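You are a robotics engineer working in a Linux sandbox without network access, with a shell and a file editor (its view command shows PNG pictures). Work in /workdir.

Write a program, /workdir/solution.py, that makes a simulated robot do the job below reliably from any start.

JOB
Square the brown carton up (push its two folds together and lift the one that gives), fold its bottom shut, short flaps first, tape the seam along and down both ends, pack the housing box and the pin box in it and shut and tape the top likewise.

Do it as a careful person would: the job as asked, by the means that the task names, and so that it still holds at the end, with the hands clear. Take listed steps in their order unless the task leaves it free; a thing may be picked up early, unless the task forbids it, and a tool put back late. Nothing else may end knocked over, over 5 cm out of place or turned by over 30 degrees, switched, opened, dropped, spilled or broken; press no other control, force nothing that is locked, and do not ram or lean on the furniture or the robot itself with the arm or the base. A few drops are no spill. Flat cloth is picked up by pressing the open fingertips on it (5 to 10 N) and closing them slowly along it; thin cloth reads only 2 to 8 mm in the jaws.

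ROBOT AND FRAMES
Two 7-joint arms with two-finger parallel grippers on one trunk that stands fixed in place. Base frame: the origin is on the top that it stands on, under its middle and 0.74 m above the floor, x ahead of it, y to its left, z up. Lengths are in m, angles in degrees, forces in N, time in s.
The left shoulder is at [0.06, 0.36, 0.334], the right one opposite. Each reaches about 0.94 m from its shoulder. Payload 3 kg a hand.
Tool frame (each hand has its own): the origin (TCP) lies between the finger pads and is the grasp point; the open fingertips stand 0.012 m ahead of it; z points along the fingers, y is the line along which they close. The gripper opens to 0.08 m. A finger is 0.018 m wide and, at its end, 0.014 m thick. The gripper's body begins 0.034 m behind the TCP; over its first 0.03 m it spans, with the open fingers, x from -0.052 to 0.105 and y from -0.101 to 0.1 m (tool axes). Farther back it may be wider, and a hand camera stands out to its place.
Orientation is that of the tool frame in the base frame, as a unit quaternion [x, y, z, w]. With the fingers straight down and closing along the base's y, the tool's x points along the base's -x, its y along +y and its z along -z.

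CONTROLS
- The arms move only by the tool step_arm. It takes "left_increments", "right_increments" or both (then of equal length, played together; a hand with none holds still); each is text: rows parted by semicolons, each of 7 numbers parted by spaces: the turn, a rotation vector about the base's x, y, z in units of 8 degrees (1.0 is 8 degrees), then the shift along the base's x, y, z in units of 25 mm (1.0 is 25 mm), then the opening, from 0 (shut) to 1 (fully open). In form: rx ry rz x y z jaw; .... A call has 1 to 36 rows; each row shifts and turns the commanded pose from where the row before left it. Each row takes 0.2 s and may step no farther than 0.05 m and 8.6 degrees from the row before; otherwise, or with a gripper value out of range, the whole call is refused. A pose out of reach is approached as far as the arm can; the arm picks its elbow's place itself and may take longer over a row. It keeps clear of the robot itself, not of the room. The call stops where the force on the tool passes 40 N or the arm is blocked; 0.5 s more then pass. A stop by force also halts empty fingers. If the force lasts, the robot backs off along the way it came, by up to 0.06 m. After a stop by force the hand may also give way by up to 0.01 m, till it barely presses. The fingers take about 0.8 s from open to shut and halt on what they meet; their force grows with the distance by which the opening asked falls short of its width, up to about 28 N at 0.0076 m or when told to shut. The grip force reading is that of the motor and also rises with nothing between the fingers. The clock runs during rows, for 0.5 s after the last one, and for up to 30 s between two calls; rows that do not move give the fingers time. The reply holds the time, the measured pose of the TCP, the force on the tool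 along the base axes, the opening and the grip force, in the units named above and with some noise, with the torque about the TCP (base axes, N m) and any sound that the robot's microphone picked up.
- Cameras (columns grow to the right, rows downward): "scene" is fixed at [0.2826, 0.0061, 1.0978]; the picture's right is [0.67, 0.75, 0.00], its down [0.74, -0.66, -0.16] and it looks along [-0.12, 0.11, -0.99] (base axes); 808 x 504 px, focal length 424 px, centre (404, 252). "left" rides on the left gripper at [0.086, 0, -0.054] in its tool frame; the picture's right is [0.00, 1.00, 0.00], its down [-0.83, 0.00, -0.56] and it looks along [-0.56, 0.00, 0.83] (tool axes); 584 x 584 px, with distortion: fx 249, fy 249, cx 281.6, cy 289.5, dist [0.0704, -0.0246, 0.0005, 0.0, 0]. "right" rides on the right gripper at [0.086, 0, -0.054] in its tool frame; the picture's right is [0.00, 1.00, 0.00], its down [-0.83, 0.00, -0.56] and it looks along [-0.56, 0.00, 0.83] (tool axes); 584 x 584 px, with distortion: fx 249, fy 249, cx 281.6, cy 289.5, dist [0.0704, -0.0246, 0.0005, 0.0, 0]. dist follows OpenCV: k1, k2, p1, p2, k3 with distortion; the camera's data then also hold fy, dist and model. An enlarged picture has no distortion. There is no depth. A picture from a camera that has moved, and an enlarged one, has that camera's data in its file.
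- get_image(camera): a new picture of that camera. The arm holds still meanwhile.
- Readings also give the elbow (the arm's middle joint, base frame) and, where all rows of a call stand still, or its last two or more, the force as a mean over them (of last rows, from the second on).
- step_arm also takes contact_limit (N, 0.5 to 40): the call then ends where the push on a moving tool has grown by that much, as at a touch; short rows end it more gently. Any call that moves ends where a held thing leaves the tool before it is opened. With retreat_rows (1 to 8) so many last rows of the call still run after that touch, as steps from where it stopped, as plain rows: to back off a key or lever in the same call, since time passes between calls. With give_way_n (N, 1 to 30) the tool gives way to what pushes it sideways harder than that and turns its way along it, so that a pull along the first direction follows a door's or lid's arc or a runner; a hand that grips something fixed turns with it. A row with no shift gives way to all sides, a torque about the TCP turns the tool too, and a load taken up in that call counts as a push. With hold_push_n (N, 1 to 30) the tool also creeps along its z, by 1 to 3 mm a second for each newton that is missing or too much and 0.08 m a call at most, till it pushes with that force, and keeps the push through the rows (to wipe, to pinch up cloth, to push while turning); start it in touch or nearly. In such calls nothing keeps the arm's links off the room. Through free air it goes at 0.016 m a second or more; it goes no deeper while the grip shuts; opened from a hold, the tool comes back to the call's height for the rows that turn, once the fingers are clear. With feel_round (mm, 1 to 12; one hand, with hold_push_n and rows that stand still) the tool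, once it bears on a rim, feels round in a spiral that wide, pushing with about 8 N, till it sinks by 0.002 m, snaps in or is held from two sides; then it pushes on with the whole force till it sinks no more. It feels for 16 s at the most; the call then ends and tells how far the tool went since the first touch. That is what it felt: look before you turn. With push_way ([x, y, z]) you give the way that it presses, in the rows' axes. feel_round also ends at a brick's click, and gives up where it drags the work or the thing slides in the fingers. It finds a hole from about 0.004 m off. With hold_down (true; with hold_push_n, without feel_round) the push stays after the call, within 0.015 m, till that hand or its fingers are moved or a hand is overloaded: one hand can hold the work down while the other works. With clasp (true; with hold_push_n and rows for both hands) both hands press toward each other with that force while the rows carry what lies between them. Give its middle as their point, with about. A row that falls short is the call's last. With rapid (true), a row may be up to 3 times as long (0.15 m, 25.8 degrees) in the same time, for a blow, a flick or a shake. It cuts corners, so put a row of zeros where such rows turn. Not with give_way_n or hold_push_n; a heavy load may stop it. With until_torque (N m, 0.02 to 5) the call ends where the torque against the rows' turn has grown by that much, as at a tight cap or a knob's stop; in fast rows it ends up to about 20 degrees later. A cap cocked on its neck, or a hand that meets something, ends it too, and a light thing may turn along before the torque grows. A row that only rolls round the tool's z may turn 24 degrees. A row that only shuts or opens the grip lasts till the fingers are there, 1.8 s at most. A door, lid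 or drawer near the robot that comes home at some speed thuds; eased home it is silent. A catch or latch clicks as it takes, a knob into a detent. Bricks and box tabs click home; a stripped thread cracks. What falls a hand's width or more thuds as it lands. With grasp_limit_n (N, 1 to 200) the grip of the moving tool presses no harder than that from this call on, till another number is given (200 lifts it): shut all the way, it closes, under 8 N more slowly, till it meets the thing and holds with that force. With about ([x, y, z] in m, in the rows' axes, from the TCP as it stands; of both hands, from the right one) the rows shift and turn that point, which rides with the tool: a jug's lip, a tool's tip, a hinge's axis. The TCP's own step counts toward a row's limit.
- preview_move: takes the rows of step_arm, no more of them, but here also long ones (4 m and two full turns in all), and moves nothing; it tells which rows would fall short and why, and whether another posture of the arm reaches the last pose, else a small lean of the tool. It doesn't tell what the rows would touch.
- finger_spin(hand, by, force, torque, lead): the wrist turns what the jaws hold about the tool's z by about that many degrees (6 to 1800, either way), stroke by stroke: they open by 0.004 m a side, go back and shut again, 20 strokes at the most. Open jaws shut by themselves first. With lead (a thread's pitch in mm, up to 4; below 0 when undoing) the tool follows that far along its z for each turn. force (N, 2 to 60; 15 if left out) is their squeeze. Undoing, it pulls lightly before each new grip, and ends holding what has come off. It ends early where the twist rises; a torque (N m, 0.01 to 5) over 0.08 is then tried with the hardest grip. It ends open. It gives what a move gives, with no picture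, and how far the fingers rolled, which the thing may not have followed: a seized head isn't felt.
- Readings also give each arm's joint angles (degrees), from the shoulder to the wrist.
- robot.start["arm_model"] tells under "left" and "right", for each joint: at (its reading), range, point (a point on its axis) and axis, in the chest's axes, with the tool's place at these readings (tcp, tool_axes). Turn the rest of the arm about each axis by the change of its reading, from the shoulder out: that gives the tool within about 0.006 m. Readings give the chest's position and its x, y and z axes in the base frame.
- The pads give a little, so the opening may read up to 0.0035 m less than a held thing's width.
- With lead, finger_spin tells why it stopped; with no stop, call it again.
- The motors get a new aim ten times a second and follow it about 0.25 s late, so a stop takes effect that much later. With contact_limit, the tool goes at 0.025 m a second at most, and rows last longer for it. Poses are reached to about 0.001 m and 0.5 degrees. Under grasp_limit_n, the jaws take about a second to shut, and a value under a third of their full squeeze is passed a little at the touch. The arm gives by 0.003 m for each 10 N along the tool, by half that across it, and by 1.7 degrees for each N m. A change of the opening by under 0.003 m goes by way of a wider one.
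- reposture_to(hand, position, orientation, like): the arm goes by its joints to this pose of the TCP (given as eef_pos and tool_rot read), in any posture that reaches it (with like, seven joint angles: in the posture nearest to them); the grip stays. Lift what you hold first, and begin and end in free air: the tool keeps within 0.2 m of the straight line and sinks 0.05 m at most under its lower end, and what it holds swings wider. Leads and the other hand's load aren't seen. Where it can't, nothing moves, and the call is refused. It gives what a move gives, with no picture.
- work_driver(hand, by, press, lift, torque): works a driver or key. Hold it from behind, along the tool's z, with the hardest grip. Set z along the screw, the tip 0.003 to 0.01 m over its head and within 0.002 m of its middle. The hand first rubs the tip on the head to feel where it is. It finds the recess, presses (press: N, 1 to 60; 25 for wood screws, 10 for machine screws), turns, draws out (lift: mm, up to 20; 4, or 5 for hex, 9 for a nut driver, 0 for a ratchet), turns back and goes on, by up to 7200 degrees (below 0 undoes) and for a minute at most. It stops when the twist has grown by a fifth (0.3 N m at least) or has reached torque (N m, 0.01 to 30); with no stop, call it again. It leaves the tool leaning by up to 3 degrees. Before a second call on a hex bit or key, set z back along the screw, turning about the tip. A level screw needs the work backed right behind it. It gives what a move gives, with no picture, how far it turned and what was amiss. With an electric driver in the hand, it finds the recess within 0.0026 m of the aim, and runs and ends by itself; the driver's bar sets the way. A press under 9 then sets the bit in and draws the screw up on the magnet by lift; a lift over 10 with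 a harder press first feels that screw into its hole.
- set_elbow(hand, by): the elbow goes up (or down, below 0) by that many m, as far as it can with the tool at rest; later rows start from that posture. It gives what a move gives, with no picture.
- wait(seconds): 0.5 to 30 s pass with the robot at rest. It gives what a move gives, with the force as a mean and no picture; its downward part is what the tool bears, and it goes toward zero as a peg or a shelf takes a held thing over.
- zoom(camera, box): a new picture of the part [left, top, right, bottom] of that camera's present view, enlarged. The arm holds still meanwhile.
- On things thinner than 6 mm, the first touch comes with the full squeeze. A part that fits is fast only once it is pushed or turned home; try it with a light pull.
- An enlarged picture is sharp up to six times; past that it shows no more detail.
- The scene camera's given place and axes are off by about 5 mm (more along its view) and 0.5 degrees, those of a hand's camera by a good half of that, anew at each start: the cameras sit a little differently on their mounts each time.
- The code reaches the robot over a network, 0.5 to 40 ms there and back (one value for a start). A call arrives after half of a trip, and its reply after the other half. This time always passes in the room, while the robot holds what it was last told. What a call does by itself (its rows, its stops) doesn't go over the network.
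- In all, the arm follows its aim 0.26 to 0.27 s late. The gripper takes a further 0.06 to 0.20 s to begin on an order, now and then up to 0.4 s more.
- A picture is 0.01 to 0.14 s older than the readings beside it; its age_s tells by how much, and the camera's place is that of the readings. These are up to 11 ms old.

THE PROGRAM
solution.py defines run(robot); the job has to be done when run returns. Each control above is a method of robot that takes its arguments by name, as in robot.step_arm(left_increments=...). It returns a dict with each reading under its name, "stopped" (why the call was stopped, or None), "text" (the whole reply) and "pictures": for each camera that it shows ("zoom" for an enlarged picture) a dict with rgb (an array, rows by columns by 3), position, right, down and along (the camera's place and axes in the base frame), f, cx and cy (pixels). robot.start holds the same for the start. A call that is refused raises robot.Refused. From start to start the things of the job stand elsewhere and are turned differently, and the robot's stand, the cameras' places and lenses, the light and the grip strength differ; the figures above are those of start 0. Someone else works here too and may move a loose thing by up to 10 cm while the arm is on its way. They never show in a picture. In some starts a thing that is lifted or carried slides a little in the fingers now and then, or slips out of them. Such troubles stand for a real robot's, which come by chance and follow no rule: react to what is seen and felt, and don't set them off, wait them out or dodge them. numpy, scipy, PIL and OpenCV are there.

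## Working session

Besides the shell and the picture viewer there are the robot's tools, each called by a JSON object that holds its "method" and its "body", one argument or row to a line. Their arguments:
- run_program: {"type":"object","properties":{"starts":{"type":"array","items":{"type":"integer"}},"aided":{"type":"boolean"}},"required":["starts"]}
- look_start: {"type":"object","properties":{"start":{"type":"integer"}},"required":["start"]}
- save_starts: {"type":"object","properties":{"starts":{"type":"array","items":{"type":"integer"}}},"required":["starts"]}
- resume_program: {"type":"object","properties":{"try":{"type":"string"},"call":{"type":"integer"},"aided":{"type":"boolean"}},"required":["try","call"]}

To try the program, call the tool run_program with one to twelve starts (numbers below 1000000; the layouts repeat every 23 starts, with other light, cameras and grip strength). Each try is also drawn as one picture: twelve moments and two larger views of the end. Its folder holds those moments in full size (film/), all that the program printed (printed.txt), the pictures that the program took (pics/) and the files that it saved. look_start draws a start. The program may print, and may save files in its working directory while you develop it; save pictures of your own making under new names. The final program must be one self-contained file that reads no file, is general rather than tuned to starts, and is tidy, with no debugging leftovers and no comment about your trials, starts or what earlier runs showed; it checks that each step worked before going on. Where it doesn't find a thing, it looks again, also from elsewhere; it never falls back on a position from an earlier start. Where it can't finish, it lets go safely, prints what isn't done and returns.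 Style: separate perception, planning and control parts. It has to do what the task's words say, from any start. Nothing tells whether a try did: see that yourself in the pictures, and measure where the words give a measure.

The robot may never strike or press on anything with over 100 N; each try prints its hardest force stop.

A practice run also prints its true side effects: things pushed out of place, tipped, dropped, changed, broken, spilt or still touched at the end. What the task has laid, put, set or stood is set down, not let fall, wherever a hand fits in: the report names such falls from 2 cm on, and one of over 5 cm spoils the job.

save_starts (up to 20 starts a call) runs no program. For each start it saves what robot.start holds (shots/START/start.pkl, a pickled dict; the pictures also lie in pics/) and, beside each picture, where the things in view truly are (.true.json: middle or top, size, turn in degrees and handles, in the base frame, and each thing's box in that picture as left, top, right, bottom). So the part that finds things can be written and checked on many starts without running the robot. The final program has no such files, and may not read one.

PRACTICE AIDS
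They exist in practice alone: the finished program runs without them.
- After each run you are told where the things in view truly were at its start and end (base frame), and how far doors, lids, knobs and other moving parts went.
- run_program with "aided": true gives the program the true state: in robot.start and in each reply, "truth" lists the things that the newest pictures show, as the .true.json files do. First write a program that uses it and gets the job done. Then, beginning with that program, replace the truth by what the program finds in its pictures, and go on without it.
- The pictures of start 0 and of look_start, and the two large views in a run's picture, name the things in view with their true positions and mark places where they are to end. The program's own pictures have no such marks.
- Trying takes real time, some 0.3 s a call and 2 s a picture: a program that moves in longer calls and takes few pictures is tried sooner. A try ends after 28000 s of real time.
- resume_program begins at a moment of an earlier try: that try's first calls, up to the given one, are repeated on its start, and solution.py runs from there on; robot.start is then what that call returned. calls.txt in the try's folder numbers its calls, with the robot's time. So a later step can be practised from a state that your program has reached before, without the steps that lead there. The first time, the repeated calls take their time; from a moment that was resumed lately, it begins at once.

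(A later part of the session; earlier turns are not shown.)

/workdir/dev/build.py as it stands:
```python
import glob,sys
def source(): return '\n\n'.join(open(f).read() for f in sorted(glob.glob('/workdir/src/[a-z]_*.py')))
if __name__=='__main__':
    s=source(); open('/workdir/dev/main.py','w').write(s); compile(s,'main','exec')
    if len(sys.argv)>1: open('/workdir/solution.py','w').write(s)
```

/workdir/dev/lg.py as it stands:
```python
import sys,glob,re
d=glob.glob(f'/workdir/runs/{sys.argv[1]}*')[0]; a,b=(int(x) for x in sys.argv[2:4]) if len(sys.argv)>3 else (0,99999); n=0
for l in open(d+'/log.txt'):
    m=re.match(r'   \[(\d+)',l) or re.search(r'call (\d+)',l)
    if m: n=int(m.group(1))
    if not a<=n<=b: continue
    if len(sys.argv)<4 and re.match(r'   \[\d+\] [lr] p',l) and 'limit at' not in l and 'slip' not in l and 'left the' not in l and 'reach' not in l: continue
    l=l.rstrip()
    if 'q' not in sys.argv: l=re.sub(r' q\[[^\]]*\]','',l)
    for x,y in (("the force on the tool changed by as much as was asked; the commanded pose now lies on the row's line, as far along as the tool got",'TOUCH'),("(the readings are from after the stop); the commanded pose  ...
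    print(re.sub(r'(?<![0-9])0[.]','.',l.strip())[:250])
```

```bash
cd /workdir; python3 dev/lg.py 076_start15 | cut -c1-170 | head -110
```

```text
== 0 look the table over call 0 t 0
== 1 set the boxes aside call 20 t 34
[26|pic5] find_box [.188,.217,158.429] a1.00 v1.00 | pinbox:[.192,.217,.02],-22.0
[37|pic6] find_box [.039,.204,21.352] a1.00 v.96 | housingbox:[.043,.199,.015],-159.0
[44] plan right .39 [16,20,60,133,-27,40,-106]
[47|pic7] find_box [.199,.142,21.137] a1.00 v1.00 | housingbox:[.202,.145,.015],-159.0
[47] plan right .39 [16,20,60,133,-28,40,-105]
== 2 square the carton up call 54 t 105
[62|pic8] find_flat_carton [.183,-.188,10.715] a.80 v.61 | :[.168,-.104,.002],-80.0 fB:0 fT:0 inside:[.124,-.112,.089],-80.0 kB:0 kT:0 kW:178 lB:0 lT:0 lW:2
[73|pic9] find_flat_carton [.21,-.041,13.465] a.97 v.99 | :[.186,.044,.002],-77.0 fB:0 fT:0 inside:[.142,.033,.089],-77.0 kB:0 kT:0 kW:178 lB:0 lT:0 lW:2
[82|pic10] find_flat_carton [.208,-.041,12.477] a.96 v.99 | :[.185,.044,.002],-78.0 fB:0 fT:0 inside:[.142,.034,.089],-78.0 kB:0 kT:0 kW:178 lB:0 lT:0 lW:2
[91|pic11] find_flat_carton [.208,-.04,11.812] a.98 v.99 | :[.186,.045,.002],-79.0 fB:0 fT:0 inside:[.143,.036,.089],-79.0 kB:0 kT:0 kW:178 lB:0 lT:0 lW:2
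[100|pic12] find_flat_carton [.208,-.04,10.988] a.95 v1.00 | :[.188,.045,.002],-79.0 fB:0 fT:0 inside:[.145,.037,.089],-79.0 kB:0 kT:0 kW:178 lB:0 lT:0 lW:2
While trying to square the carton up: the flat carton does not come to the middle.
[112|pic13] find_flat_carton [.204,-.039,11.423] a.82 v.80 | :[.188,.045,.002],-79.0 fB:0 fT:0 inside:[.145,.037,.089],-79.0 kB:0 kT:0 kW:178 lB:0 lT:0 lW:2
[121|pic14] find_flat_carton [.209,-.034,8.372] a.77 v.86 | :[.199,.05,.002],-83.0 fB:0 fT:0 inside:[.155,.044,.089],-83.0 kB:0 kT:0 kW:178 lB:0 lT:0 lW:2
[130|pic15] find_flat_carton [.21,-.031,8.039] a.77 v.85 | :[.201,.053,.002],-83.0 fB:0 fT:0 inside:[.157,.047,.089],-83.0 kB:0 kT:0 kW:178 lB:0 lT:0 lW:2
[139|pic16] find_flat_carton [.212,-.032,7.493] a.78 v.85 | :[.202,.052,.002],-83.0 fB:0 fT:0 inside:[.158,.046,.089],-83.0 kB:0 kT:0 kW:178 lB:0 lT:0 lW:2
[148|pic17] find_flat_carton [.209,-.035,6.304] a.75 v.90 | :[.202,.049,.002],-85.0 fB:0 fT:0 inside:[.158,.045,.089],-85.0 kB:0 kT:0 kW:178 lB:0 lT:0 lW:2
While trying to square the carton up: the flat carton does not come to the middle.
[156|pic18] find_flat_carton [.21,-.036,6.27] a.78 v.85 | :[.202,.049,.002],-85.0 fB:0 fT:0 inside:[.158,.045,.089],-85.0 kB:0 kT:0 kW:178 lB:0 lT:0 lW:2
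[165|pic19] find_flat_carton [.21,-.033,5.749] a.77 v.87 | :[.203,.051,.002],-85.0 fB:0 fT:0 inside:[.159,.048,.089],-85.0 kB:0 kT:0 kW:178 lB:0 lT:0 lW:2
[174|pic20] find_flat_carton [.209,-.034,4.54] a.75 v.90 | :[.205,.051,.002],-86.0 fB:0 fT:0 inside:[.16,.048,.089],-86.0 kB:0 kT:0 kW:178 lB:0 lT:0 lW:2
[183|pic21] find_flat_carton [.207,-.033,3.198] a.78 v.85 | :[.204,.052,.002],-88.0 fB:0 fT:0 inside:[.16,.05,.089],-88.0 kB:0 kT:0 kW:178 lB:0 lT:0 lW:2
[192|pic22] find_flat_carton [.207,-.032,2.66] a.79 v.84 | :[.205,.053,.002],-88.0 fB:0 fT:0 inside:[.16,.052,.089],-88.0 kB:0 kT:0 kW:178 lB:0 lT:0 lW:2
[231|pic23] fit_tube [.214,.007,4.895,93.326] a.91 v.88 | :[.211,.006,.002],-85.0 fT:0 inside:[.166,.002,.089],-85.0 kB:0 kT:0 kW:86 lB:0 lT:0 lW:94 rB:-0 rT:0 rW:94
== 3 stand it bottom up call 231 t 441
[232] plan left .38 [41,28,-32,164,79,99,-9]
[232] plan right .35 [0,24,7,157,66,83,1]
[234] REFUSED left [30,0,-8,132,-23,124,-88] [53,4,-54,145,-55,147,-66] jm:28.510 dex:.122 base:.197@7/10 s25-8 self:.114@9/10 s25-1 other:.432@0/10 s12-0
[258|pic24] fit_carton [.203,-.0,.506,-.049,.806,.627,.632,.372] a.87 v1.00 | :[.116,-.001,.137],-90.0 fB:0 fT:1 inside:[.203,-.001,.181],-90.0 kB:0 kT:0 kW:90 lB:0 lT:0 
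== 4 fold the bottom's short flaps call 258 t 491
[261|pic25] fit_carton [.203,-.001,.471,-.026,1.122,.671,.692,.427] a.87 v1.00 | :[.116,-.001,.137],-90.0 fB:0 fT:1 inside:[.203,-.001,.181],-90.0 kB:0 kT:0 kW:90 lB:0 lT
[271|pic26] fit_carton [.201,-.0,-.105,-.972,1.271,45.481,.668,1.002] a.94 v1.00 | :[.115,.0,.137],-90.0 fB:0 fT:1 inside:[.202,-.001,.181],-90.0 kB:0 kT:0 kW:91 lB:0 lT:
[271] plan left .38 [45,-2,26,128,1,54,70]
[278] l p[.2272,-.1203,.1628] F[.2,.7,1.9] o.0117  stopped in row 2 (left hand): the held thing left the tool; the commanded pose is now the measured one
While trying to fold the bottom's short flaps: a thing slipped out of the fingers.
[287|pic27] fit_carton [.202,-.017,-1.722,-1.463,2.027,46.21,.852,.707] a.97 v1.00 | :[.115,-.015,.137],-92.0 fB:0 fT:1 inside:[.202,-.018,.181],-92.0 kB:0 kT:0 kW:92 lB:
[287] plan left .38 [81,-2,-4,128,0,54,-106]
[295] l p[.1722,-.1333,.1625] F[-.3,-.4,1.8] o.0154  stopped in row 4 (left hand): the held thing left the tool; the commanded pose is now the measured one
While trying to fold the bottom's short flaps: a thing slipped out of the fingers.
[304|pic28] fit_carton [.198,-.029,.73,-2.377,1.464,47.01,.908,.374] a.88 v1.00 | :[.111,-.029,.137],-90.0 fB:0 fT:1 inside:[.197,-.028,.181],-90.0 kB:-0 kT:0 kW:92 lB:-0
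[304] plan left .40 [84,0,-7,125,0,54,-104]
[321|pic29] fit_carton [.194,-.036,1.819,-2.173,2.093,95.0,1.164,.716] a.98 v1.00 | :[.109,-.041,.137],-88.0 fB:0 fT:1 inside:[.196,-.038,.181],-88.0 kB:-0 kT:1 kW:92 lB:
[331|pic30] fit_carton [.2,-.033,2.163,-2.315,45.781,94.806,1.223,-1.587] a.94 v1.00 | :[.109,-.034,.137],-88.0 fB:-1 fT:1 inside:[.196,-.031,.181],-88.0 kB:-0 kT:1 kW:92
[331] plan right .49 [69,-10,8,137,2,53,-104]
== 5 fold the bottom's long flaps call 345 t 673
[350|pic31] fit_carton [.193,-.019,-1.43,-.923,95.0,94.914,.182,-1.941] a.97 v1.00 | :[.105,-.016,.137],-92.0 fB:-1 fT:0 inside:[.191,-.019,.181],-92.0 kB:-1 kT:1 kW:91 l
[361|pic32] fit_carton [.2,-.017,-.087,-2.152,94.891,94.785,48.099,-1.362] a1.00 v1.00 | :[.111,-.015,.137],-90.0 fB:-1 fT:0 inside:[.197,-.016,.181],-90.0 kB:46 kT:2 kW:
[374|pic33] fit_carton [.195,-.018,-.835,-1.475,94.809,94.717,46.825,45.386] a.81 v1.00 | :[.109,-.017,.137],-91.0 fB:19 fT:1 inside:[.196,-.018,.181],-91.0 kB:46 kT:-0 k
== 6 tape the bottom call 374 t 736
[377|pic34] fit_carton [.195,-.019,-.738,-1.176,94.73,94.642,46.636,46.233] a.82 v1.00 | :[.109,-.017,.137],-91.0 fB:19 fT:1 inside:[.196,-.018,.181],-91.0 kB:46 kT:-0 kW
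[388|pic35] fit_carton [.189,-.017,.453,-.799,94.73,94.691,46.521,47.711] a.93 v1.00 | :[.102,-.018,.137],-90.0 fB:20 fT:1 inside:[.188,-.018,.181],-90.0 kB:46 kT:0 kW:91
[398|pic36] fit_carton [.184,-.018,.699,-.828,94.73,94.737,46.463,48.829] a.93 v1.00 | :[.097,-.019,.137],-90.0 fB:20 fT:1 inside:[.184,-.019,.181],-90.0 kB:46 kT:1 kW:91
[408|pic37] fit_carton [.178,-.019,.701,-.709,94.73,94.785,45.148,46.755] a.93 v1.00 | :[.092,-.02,.137],-90.0 fB:20 fT:1 inside:[.178,-.02,.181],-90.0 kB:46 kT:1 kW:91 l
[418|pic38] fit_carton [.171,-.02,.699,-.614,94.73,94.809,40.175,41.552] a.82 v1.00 | :[.088,-.02,.137],-90.0 fB:18 fT:2 inside:[.175,-.02,.181],-90.0 kB:46 kT:1 kW:91 lB
[428|pic39] fit_carton [.166,-.019,1.756,-.509,94.73,94.849,40.8,38.467] a.85 v1.00 | :[.082,-.021,.137],-88.0 fB:20 fT:1 inside:[.168,-.018,.181],-88.0 kB:46 kT:1 kW:91 
[438|pic40] fit_carton [.152,-.019,1.976,-1.062,94.73,94.87,46.631,41.678] a.93 v1.00 | :[.065,-.022,.137],-89.0 fB:27 fT:1 inside:[.151,-.02,.181],-89.0 kB:46 kT:1 kW:91
While trying to tape the bottom: the carton does not come to its place.
[446|pic41] fit_carton [.151,-.019,1.783,-1.033,94.73,94.917,46.139,28.232] a.98 v1.00 | :[.065,-.022,.137],-89.0 fB:27 fT:1 inside:[.151,-.02,.181],-89.0 kB:46 kT:1 kW:9
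[456|pic42] fit_carton [.177,-.023,-.483,-2.101,94.73,94.961,45.92,32.49] a.92 v1.00 | :[.089,-.02,.137],-91.0 fB:41 fT:1 inside:[.176,-.022,.181],-91.0 kB:46 kT:2 kW:92 
[466|pic43] fit_carton [.206,-.023,-2.368,-2.28,94.73,95.007,45.883,40.907] a.98 v1.00 | :[.119,-.018,.137],-93.0 fB:41 fT:0 inside:[.206,-.022,.181],-93.0 kB:46 kT:2 kW:
[474|pic44] find_gun [.247,-.489,3.798] a.95 v1.00 |
[474] plan right .43 [69,-6,-140,167,-144,-8,69]
[475] reposture_to stopped (left hand): FORCE 44 N
While trying to tape the bottom: stopped (left hand): FORCE 44 N .
[486|pic45] fit_carton [.205,-.025,-1.225,-2.499,94.73,95.032,51.748,50.894] a.97 v1.00 | :[.118,-.022,.137],-92.0 fB:52 fT:1 inside:[.205,-.024,.181],-92.0 kB:53 kT:1 kW
[495|pic46] fit_carton [.205,-.025,-1.428,-2.446,94.73,95.055,52.193,52.078] a.98 v1.00 | :[.118,-.021,.137],-92.0 fB:52 fT:1 inside:[.205,-.024,.181],-92.0 kB:53 kT:1 kW
[503|pic47] find_gun [.247,-.49,3.727] a.96 v1.00 |
[503] plan right .44 [70,-6,-141,166,-143,-8,69]
[508] r p[.2034,-.5072,.075] F[.0,.5,-.4] o.06  stopped in row 4 (left hand): FORCE 45 N
While trying to tape the bottom: stopped in row 4 (left hand): FORCE 45 N .
[512] r p[.2028,-.5065,.1387] F[-.6,.0,.2] o.072  right hand out of reach,approached as far as the arm can: row 7 (row 7: the arm would meet the robot's body; short by .0
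[521|pic48] fit_carton [.207,-.028,-.693,-2.386,94.73,95.076,53.083,54.125] a.99 v1.00 | :[.12,-.025,.137],-91.0 fB:53 fT:0 inside:[.207,-.027,.181],-91.0 kB:54 kT:2 kW:9
[531|pic49] fit_carton [.206,-.025,-1.242,-2.462,94.73,95.101,53.184,54.038] a.99 v1.00 | :[.119,-.022,.137],-92.0 fB:53 fT:1 inside:[.206,-.024,.181],-92.0 kB:54 kT:1 kW
[541|pic50] fit_carton [.205,-.024,-1.341,-2.442,94.73,95.124,53.343,54.16] a.98 v1.00 | :[.118,-.021,.137],-92.0 fB:53 fT:1 inside:[.205,-.023,.181],-92.0 kB:54 kT:1 kW:
[549|pic51] find_gun [.247,-.489,3.775] a.96 v1.00 |
[549] plan right .44 [70,-6,-140,166,-143,-8,69]
[556] r p[.2035,-.5069,.0301] F[-.1,.1,-.7] o.0218  stopped in row 1 (left hand): FORCE 41 N
While trying to tape the bottom: stopped in row 1 (left hand): FORCE 41 N .
[560] r p[.2045,-.5065,.1698] F[-.5,.9,-.8] o.06  right hand out of reach,approached as far as the arm can: row 15 (row 15: the arm would meet the robot's body; short by 
[569|pic52] fit_carton [.205,-.027,-.782,-2.437,94.73,95.151,52.872,53.913] a.98 v1.00 | :[.118,-.025,.137],-91.0 fB:54 fT:1 inside:[.205,-.026,.181],-91.0 kB:54 kT:1 kW:
[579|pic53] fit_carton [.204,-.025,-1.286,-2.411,94.73,95.17,53.205,54.305] a.99 v1.00 | :[.117,-.021,.137],-92.0 fB:54 fT:1 inside:[.204,-.024,.181],-92.0 kB:54 kT:1 kW:
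[589|pic54] fit_carton [.204,-.024,-1.433,-2.462,94.73,95.195,53.207,54.805] a.99 v1.00 | :[.117,-.021,.137],-92.0 fB:54 fT:1 inside:[.204,-.023,.181],-92.0 kB:54 kT:1 kW
[597|pic55] find_gun [.246,-.484,4.166] a.95 v1.00 |
[597] plan right .24 [67,-7,-132,165,-155,-8,86]
[614] r p[.2133,.2386,.3235] F[.4,.8,-4.6] o.0221 {push: 7} heard: rip,rip stopped in row 23 (left hand): FORCE 42 N
[616] r p[.2954,.2573,.4506] F[-.3,-.8,-4.8] o.0217  right hand out of reach,approached as far as the arm can: row 29 (row 29: the arm would meet the other arm; short by 
[617] l p[.2018,-.1089,.208] F[.4,1.0,6.4] o.0801  left hand out of reach,approached as far as the arm can: row 2 (row 2: the arm would meet the other arm; short by .006 
[617] plan right .24 [67,-7,-132,165,-155,-8,86]
[621] REFUSED right [38,3,-70,91,-69,19,89] [42,-8,-105,104,-113,-5,79] jm:27.840 dex:.022 base:.281@9/10 s6-3 self:.248@9/10 s10-4 other:.120@0/10 s0-18
While trying to tape the bottom: the right arm found no way.
[634] r p[.2029,-.5016,.075] F[-.8,.2,.6] o.0601  right hand out of reach,approached as far as the arm can: row 1 (row 1: the arm would meet the robot's body; short by .0
GAVE UP
```

```bash
cd /workdir; python3 dev/lg.py 076_start15 272 296 a | cut -c1-150 | head -5; python3 dev/lg.py 076_start15 272 296 | cut -c1-150; python3 dev/lg.py 076_start15 305 316 | cut -c1-150;  python3 dev/lg.py 076_start15 332 345 | cut -c1-150; cat dev/dry.py dev/d2.sh
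```

```text
[273] l p[.2267,-.1325,.2856] F[-.7,-.4,.1] o.0697
[274] l p[.2276,-.1204,.1632] F[-.5,1.3,2.9] o.0698 {lim: 20}
[275] l p[.2276,-.1204,.1632] F[.2,1.4,3.8] o.0698 {lim: 20}
[276] l p[.2275,-.1207,.1631] F[.1,1.1,3.7] o.05
[277] l p[.2276,-.1208,.1632] F[.9,1.7,2.7] o.0311
[273] l p[.2267,-.1325,.2856] F[-.7,-.4,.1] o.0697
[274] l p[.2276,-.1204,.1632] F[-.5,1.3,2.9] o.0698 {lim: 20}
[275] l p[.2276,-.1204,.1632] F[.2,1.4,3.8] o.0698 {lim: 20}
[276] l p[.2275,-.1207,.1631] F[.1,1.1,3.7] o.05
[277] l p[.2276,-.1208,.1632] F[.9,1.7,2.7] o.0311
[278] l p[.2272,-.1203,.1628] F[.2,.7,1.9] o.0117  stopped in row 2 (left hand): the held thing left the tool; the commanded pose is now the measured 
While trying to fold the bottom's short flaps: a thing slipped out of the fingers.
[279] l p[.2272,-.1202,.1633] F[-.5,.1,2.2] o.0598
[280] l p[.2269,-.1201,.3193] F[.3,-.2,-.1] o.0598
[287|pic27] fit_carton [.202,-.017,-1.722,-1.463,2.027,46.21,.852,.707] a.97 v1.00 | :[.115,-.015,.137],-92.0 fB:0 fT:1 inside:[.202,-.018,.181],-92.0
[287] plan left .38 [81,-2,-4,128,0,54,-106]
[290] l p[.1719,-.1477,.2858] F[.4,-.2,-.2] o.0697
[291] l p[.172,-.1339,.1621] F[.4,-.6,1.4] o.0697 {lim: 20}
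[292] l p[.1719,-.1338,.1621] F[.9,.3,2.0] o.0697 {lim: 20}
[293] l p[.172,-.1335,.1619] F[.0,.3,.9] o.0498
[294] l p[.1719,-.1336,.1619] F[-.7,.0,.2] o.0308
[295] l p[.1722,-.1333,.1625] F[-.3,-.4,1.8] o.0154  stopped in row 4 (left hand): the held thing left the tool; the commanded pose is now the measure
While trying to fold the bottom's short flaps: a thing slipped out of the fingers.
[296] l p[.1724,-.1332,.1629] F[.0,.4,1.8] o.0598
[307] l p[.1734,-.1605,.2852] F[-.6,-.6,.7] o.0705
[308] l p[.1749,-.1491,.1624] F[.3,-.1,2.8] o.0701 {lim: 20}
[309] l p[.1748,-.149,.1624] F[.5,.8,1.0] o.0701 {lim: 20}
[310] l p[.1748,-.1489,.1627] F[-.1,-.5,1.1] o.0505
[311] l p[.1748,-.1491,.1624] F[-.2,.1,.2] o.0292
[312] l p[.1748,-.1491,.1626] F[-.4,-.6,.3] o.0126
[313] l p[.1748,-.1491,.1628] F[-.4,-1.4,.3] o.03
[314] l p[.1749,-.1488,.1617] F[-1.2,-.5,.2] o.0505
[315] l p[.1748,-.1488,.1619] F[-1.3,-.4,-.1] o.0701
[316] l p[.1727,-.1354,.3003] F[-.6,.1,.2] o.0701
[336] r p[.169,.0997,.2855] F[-.2,-.4,-.1] o.0696
[337] r p[.1703,.0856,.1626] F[-1.2,-1.1,4.9] o.0698 {lim: 20}
[338] r p[.1703,.0857,.1625] F[-1.2,-.5,4.4] o.0698 {lim: 20}
[339] r p[.1702,.0852,.1622] F[.9,-.8,3.9] o.0502
[340] r p[.1699,.0861,.1618] F[-.1,.6,.8] o.0309
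[341] r p[.17,.0861,.1618] F[.2,.2,-.8] o.0129
[342] r p[.17,.0861,.1623] F[.7,-.7,2.3] o.03
[343] r p[.1699,.0861,.1617] F[.4,.0,2.4] o.0504
[344] r p[.1699,.0861,.162] F[-.1,-.4,.7] o.0702
[345] r p[.1697,.0737,.3001] F[.0,-.1,-.8] o.0702
== 5 fold the bottom's long flaps call 345 t 673
"""kinematic dry run"""
import main,pickle,sys,traceback,inspect
from sc import *
LOG=[]; PATHS=[]
def caller():
    return '/'.join(f.function for f in inspect.stack(0)[2:9][::-1] if f.filename.endswith('main.py') and f.function not in('attempt','go','shift','begin','approach','view_from'))
class Bot:
    Refused=KeyError
    def __init__(s,k): s.start=pickle.load(open(f'/workdir/shots/{k}/start.pkl','rb'))
class FRig(Rig):
    def tool(s,arm): return tool_pose(arm,s.room.joints[arm])
    def force(s,arm):
        c=caller()
        if 'square_up' in c: return vec(0,arm*22,0)
        return vec(0,0,4)
    def opening(s,arm):
        c=caller(); return 0.053 if 'box' in c else 0.022 if 'gun' in c else 0.013
    def view(s,arm=None): return None
    def _swing(s,arm,goal,most): s.room.joints[arm]=np.array(goal,float); return True
    def feel(s,arm,by,**k): s.shift(arm,np.array(by)*0.55); return True
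    def bear(s,arm,d,f,way=None,**k):
        if k.get('hold_down'): s.shift(arm,-Z*0.006)
        if way: s.play({arm:way})
    def play(s,ways,**k):
        for arm,way in ways.items():
            T=[s.tool(arm)]
            for a,b in zip(way,way[1:]):
                sh,sp=difference(a,b); T.append(pose(T[-1][:3,3]+sh,turn(sp,1)@T[-1][:3,:3]))
            if len(T)<2: continue
            P,e=follow(arm,s.room.joints[arm][None],subdivide(T,*FINE)); P=P[0]
            g=s.room.clearance(arm,P,('table',*s.room.blocks)).min() if len(ways)==1 else 1
            if e[0]>0.005 or joint_margin(P).min()<2 or g<0: LOG.append(f'!{caller()} err{e[0]:.3f} jm{joint_margin(P).min():.0f} gap{g:.3f}')
            s.room.joints[arm]=P[-1]; PATHS.append(P)
        return False
def truth(k):
    T=layout(k); side=1 if T['housing box']['centre'][1]<0 else -1
    F={n:fr(T[n]) for n in BOX_SIZE}
    import json,os
    G=json.load(open('/workdir/dev/layouts.json'))[str(k)]
    F[GUN]=flat_pose(*G['gun']); F[CARTON]=flat_pose(*G['flat'])
    return side,F,G.get('leaf')
def leafblock(x,y,yaw): return [Block.around(flat_pose(x,y,yaw+90)@pose((-0.0965,0,0),turn(Y,28)),cuboid((-0.008,-0.25,0),(0.05,0.25,0.3)))]
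def dry(k,upto=99,first=0):
    side,F,lf=truth(k); main.Rig=FRig; job=Job(Bot(k)); b=job.bench
    def survey():
        for arm in ARM_NAME: b.overviews(arm)
        for n,f in F.items(): b.put(n,f)
        if lf: job.room.blocks['leaflet']=leafblock(*lf)
        b.side=side
    b.survey=survey; b.pick_out=lambda *a:True
    main.fit_tube=lambda v,f,s,o:Match(vec(*f[:2,3],yaw_of(f),o),1,1)
    main.fit_carton=lambda v,g,d:(g,Match(0,1,1))
    main.seam_taped=main.end_taped=lambda *a:True; job.rig.listen=lambda:'snap'
    main.find_box=lambda v,c,size,floor:(lambda f:Match(vec(*f[:2,3],yaw_of(f)),1,1))(b.frames['housing box' if c=='blue' else 'pin box'])
    def pt(*a):
        p=PT(*a)
        if 'bring' not in caller() and 'rating' not in caller(): LOG.append('plan %.2f'%(p.score if p else -9)+f' x{a[2].x:.3f} g{p.gun.score:.2f} h{p.holder.score:.2f} b{p.backstop.score:.2f} '+(' | '.join(parts(replace(a[0],loads={a[1]:gun_load(a[3]),-a[1]:NO_LOAD}),m,o,(CARTON,)) for m,o in((a[1],p.gun),(-a[1],p.holder),(-a[1],p.backstop))) if p.score<0.45 else ''))
        return p
    main.plan_taping=pt
    main.print=lambda *a,**k:LOG.append('plan %.2f'%a[1]) if str(a[0])=='plan' else None
    def ranked(room,arm,found):
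        r=RK(room,arm,found)
        if not r or r[0].score<0.3:
            o=r[0] if r else max(found,key=lambda o:o.score,default=None)
            LOG.append(f'{caller()} {o.score:.2f} '+parts(room,arm,o,('table',CARTON)) if o else caller()+' none')
        return r
    main.ranked=ranked; LOG.clear(); t=time.time()
    for i,(name,step) in enumerate(job.steps()[:upto]):
        n=len(LOG)
        try: step()
        except Trouble as e: LOG.append(f'FAIL {i} {name}: {e}'); break
    print(f'== {k} side {side} {time.time()-t:.0f}s',*dict.fromkeys(LOG),sep='\n   ',flush=True)
    return job
RK=main.ranked; PT=main.plan_taping
if __name__=='__main__':
    for k in sys.argv[1].split(','): dry(int(k),int(sys.argv[2]) if len(sys.argv)>2 else 99)
    pickle.dump(np.vstack(PATHS),open(f'/tmp/paths_{sys.argv[1]}.pkl','wb'))
cd /workdir; python3 dev/build.py; cd dev; export OMP_NUM_THREADS=1 OPENBLAS_NUM_THREADS=1
(python3 dry.py $1 $3 > /tmp/a.txt 2>&1 & python3 dry.py $2 $3 > /tmp/b.txt 2>&1; wait); cat /tmp/a.txt /tmp/b.txt
```

```bash
cd /workdir; grep -E "pic(26|27|28|29|31)\]" runs/076_start15/log.txt | sed 's/.*inside//' | cut -c1-200; grep -c . runs/076_start15/log.txt; ls runs/076_start15 runs/076_start15/pics 2>/dev/null | head -30; cat dev/sc.py | head -40
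```

```text
:[0.202, -0.001, 0.181],-90.0 kB:0 kT:0 kW:91 lB:0 lT:0 lW:89 rB:47
:[0.202, -0.018, 0.181],-92.0 kB:0 kT:0 kW:92 lB:-0 lT:0 lW:88 rB:90 rT:0 rW:88
:[0.197, -0.028, 0.181],-90.0 kB:-0 kT:0 kW:92 lB:-0 lT:0 lW:88 rB:110 rW:88
:[0.196, -0.038, 0.181],-88.0 kB:-0 kT:1 kW:92 lB:-0 lT:0 lW:88 rB:108 rW:88
:[0.191, -0.019, 0.181],-92.0 kB:-1 kT:1 kW:91 lB:94 lT:0 lW:89 rB:96 rW:89
395
runs/076_start15:
calls.txt
film.png
fit_0231.pkl
fit_0258.pkl
fit_0261.pkl
fit_0271.pkl
fit_0287.pkl
fit_0304.pkl
fit_0321.pkl
fit_0331.pkl
fit_0350.pkl
fit_0361.pkl
fit_0374.pkl
fit_0377.pkl
fit_0388.pkl
fit_0398.pkl
fit_0408.pkl
fit_0418.pkl
fit_0428.pkl
fit_0438.pkl
fit_0446.pkl
fit_0456.pkl
fit_0466.pkl
fit_0486.pkl
fit_0495.pkl
fit_0521.pkl
fit_0531.pkl
fit_0541.pkl
fit_0569.pkl
from main import *
import time,sys
np.set_printoptions(precision=4,suppress=True,linewidth=200)
LF={2:(0.529,-0.25,-90),3:(0.559,-0.073,-87),4:(0.537,-0.137,-85),5:(0.523,-0.193,-91),10:(0.498,-0.187,-78),11:(0.471,-0.053,-87),12:(0.566,-0.134,-90),13:(0.453,-0.284,-93),15:(0.49,-0.091,-76)}
def leaf(k):
    x,y,yaw=LF[k]; return [Block.around(flat_pose(x,y,yaw+90)@pose((-0.0965,0,0),turn(Y,28)),cuboid((0,-0.21,0),(0.03,0.21,0.3)))]
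def mkroom(side,boxes=True):
    r=Room({1:REST,-1:REST})
    if side<0: r.blocks.update({k:leaf(k) for k in (10,11,13,15)})
    if boxes: r.blocks.update(h=[Block.around(flat_pose(0.215,-side*0.295,0),box_shape(BOX_SIZE['housing box'])[0])],p=[Block.around(flat_pose(0.215,-side*0.385,0),box_shape(BOX_SIZE['pin box'])[0])])
    return r
def say(o): return 'none' if not o else f"{o[0].score:.2f} n{sum(x.score>0.5 for x in o)} {o[0].path[0].round().astype(int).tolist()}->{o[0].path[-1].round().astype(int).tolist()}"
def parts(room,arm,o,touch=()):
    P=o.path; S=P[::3]; C,r=arm_spheres(arm,S,room.loads[arm]); f=np.vstack([BASE_SPHERES,POST_SPHERES])
    g=lambda a,b:(C[:,a:b],r[a:b])
    d=dict(jm=joint_margin(P).min(),dex=np.linalg.svd(Chain(S).jacobian(),compute_uv=False)[:,-1].min(),base=sphere_gap(*g(5,29),BASE_SPHERES[:,:3],BASE_SPHERES[:,3]).min()-FOOT_GAP,post=sphere_gap(*g(2,None),POST_SPHERES[:,:3],POST_SPHERES[:,3]).min(),self=sphere_gap(*g(10,None),*g(0,5)).min(),fold=sphere_gap(*g(18,None),*g(7,12)).min(),tab=(C[:,:18,2]-r[:18]).min(),htab=(C[:,18:26,2]-r[18:26]).min())
    oc,orr=arm_spheres(-arm,np.atleast_2d(room.joints[-arm]),room.loads[-arm]); d['other']=sphere_gap(C,r,oc.reshape(-1,3),np.tile(orr,len(oc))).min()-ARM_GAP
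    for k,b in room.blocks.items(): d[k]=min(x.gaps(*g(0,18 if k in touch else None)).min() for x in b)
    return ' '.join(f'{k}:{v:.3f}' for k,v in d.items() if k in('jm','dex') or v<0.035)
def best(room,arm,way,touch=(),**kw):
    o=options(room,arm,way,touch,**kw); return say(o)+(' '+parts(room,arm,o[0],touch) if o else '')

import json
def layout(s):
    T={}
    for c in('scene','left','right'):
        for x in json.load(open(f'/workdir/shots/{s}/pics/000_{c}.true.json'))['things']: T[x['name']]=x
    return T
def fr(t): return flat_pose(*t['centre'][:2],t['yaw'])

def who(room,arm,o):
    C,r=arm_spheres(arm,o.path,room.loads[arm]); out=[]
    def mn(a,b,c,rr,tag,off=0):
        d=np.linalg.norm(C[:,a:b,None]-c[...,None,:,:],axis=-1)-r[a:b,None]-rr; t,i,j=np.unravel_index(d.argmin(),d.shape); out.append(f'{tag}:{d.min()-off:.3f}@{t}/{len(C)} s{i+a}-{j}')
    mn(5,None,BASE_SPHERES[:,:3],BASE_SPHERES[:,3],'base'); mn(10,None,C[:,:5],r[:5],'self')
    oc,orr=arm_spheres(-arm,room.joints[-arm],room.loads[-arm]); mn(0,None,oc,orr,'other',ARM_GAP)
    return ' '.join(out)
```

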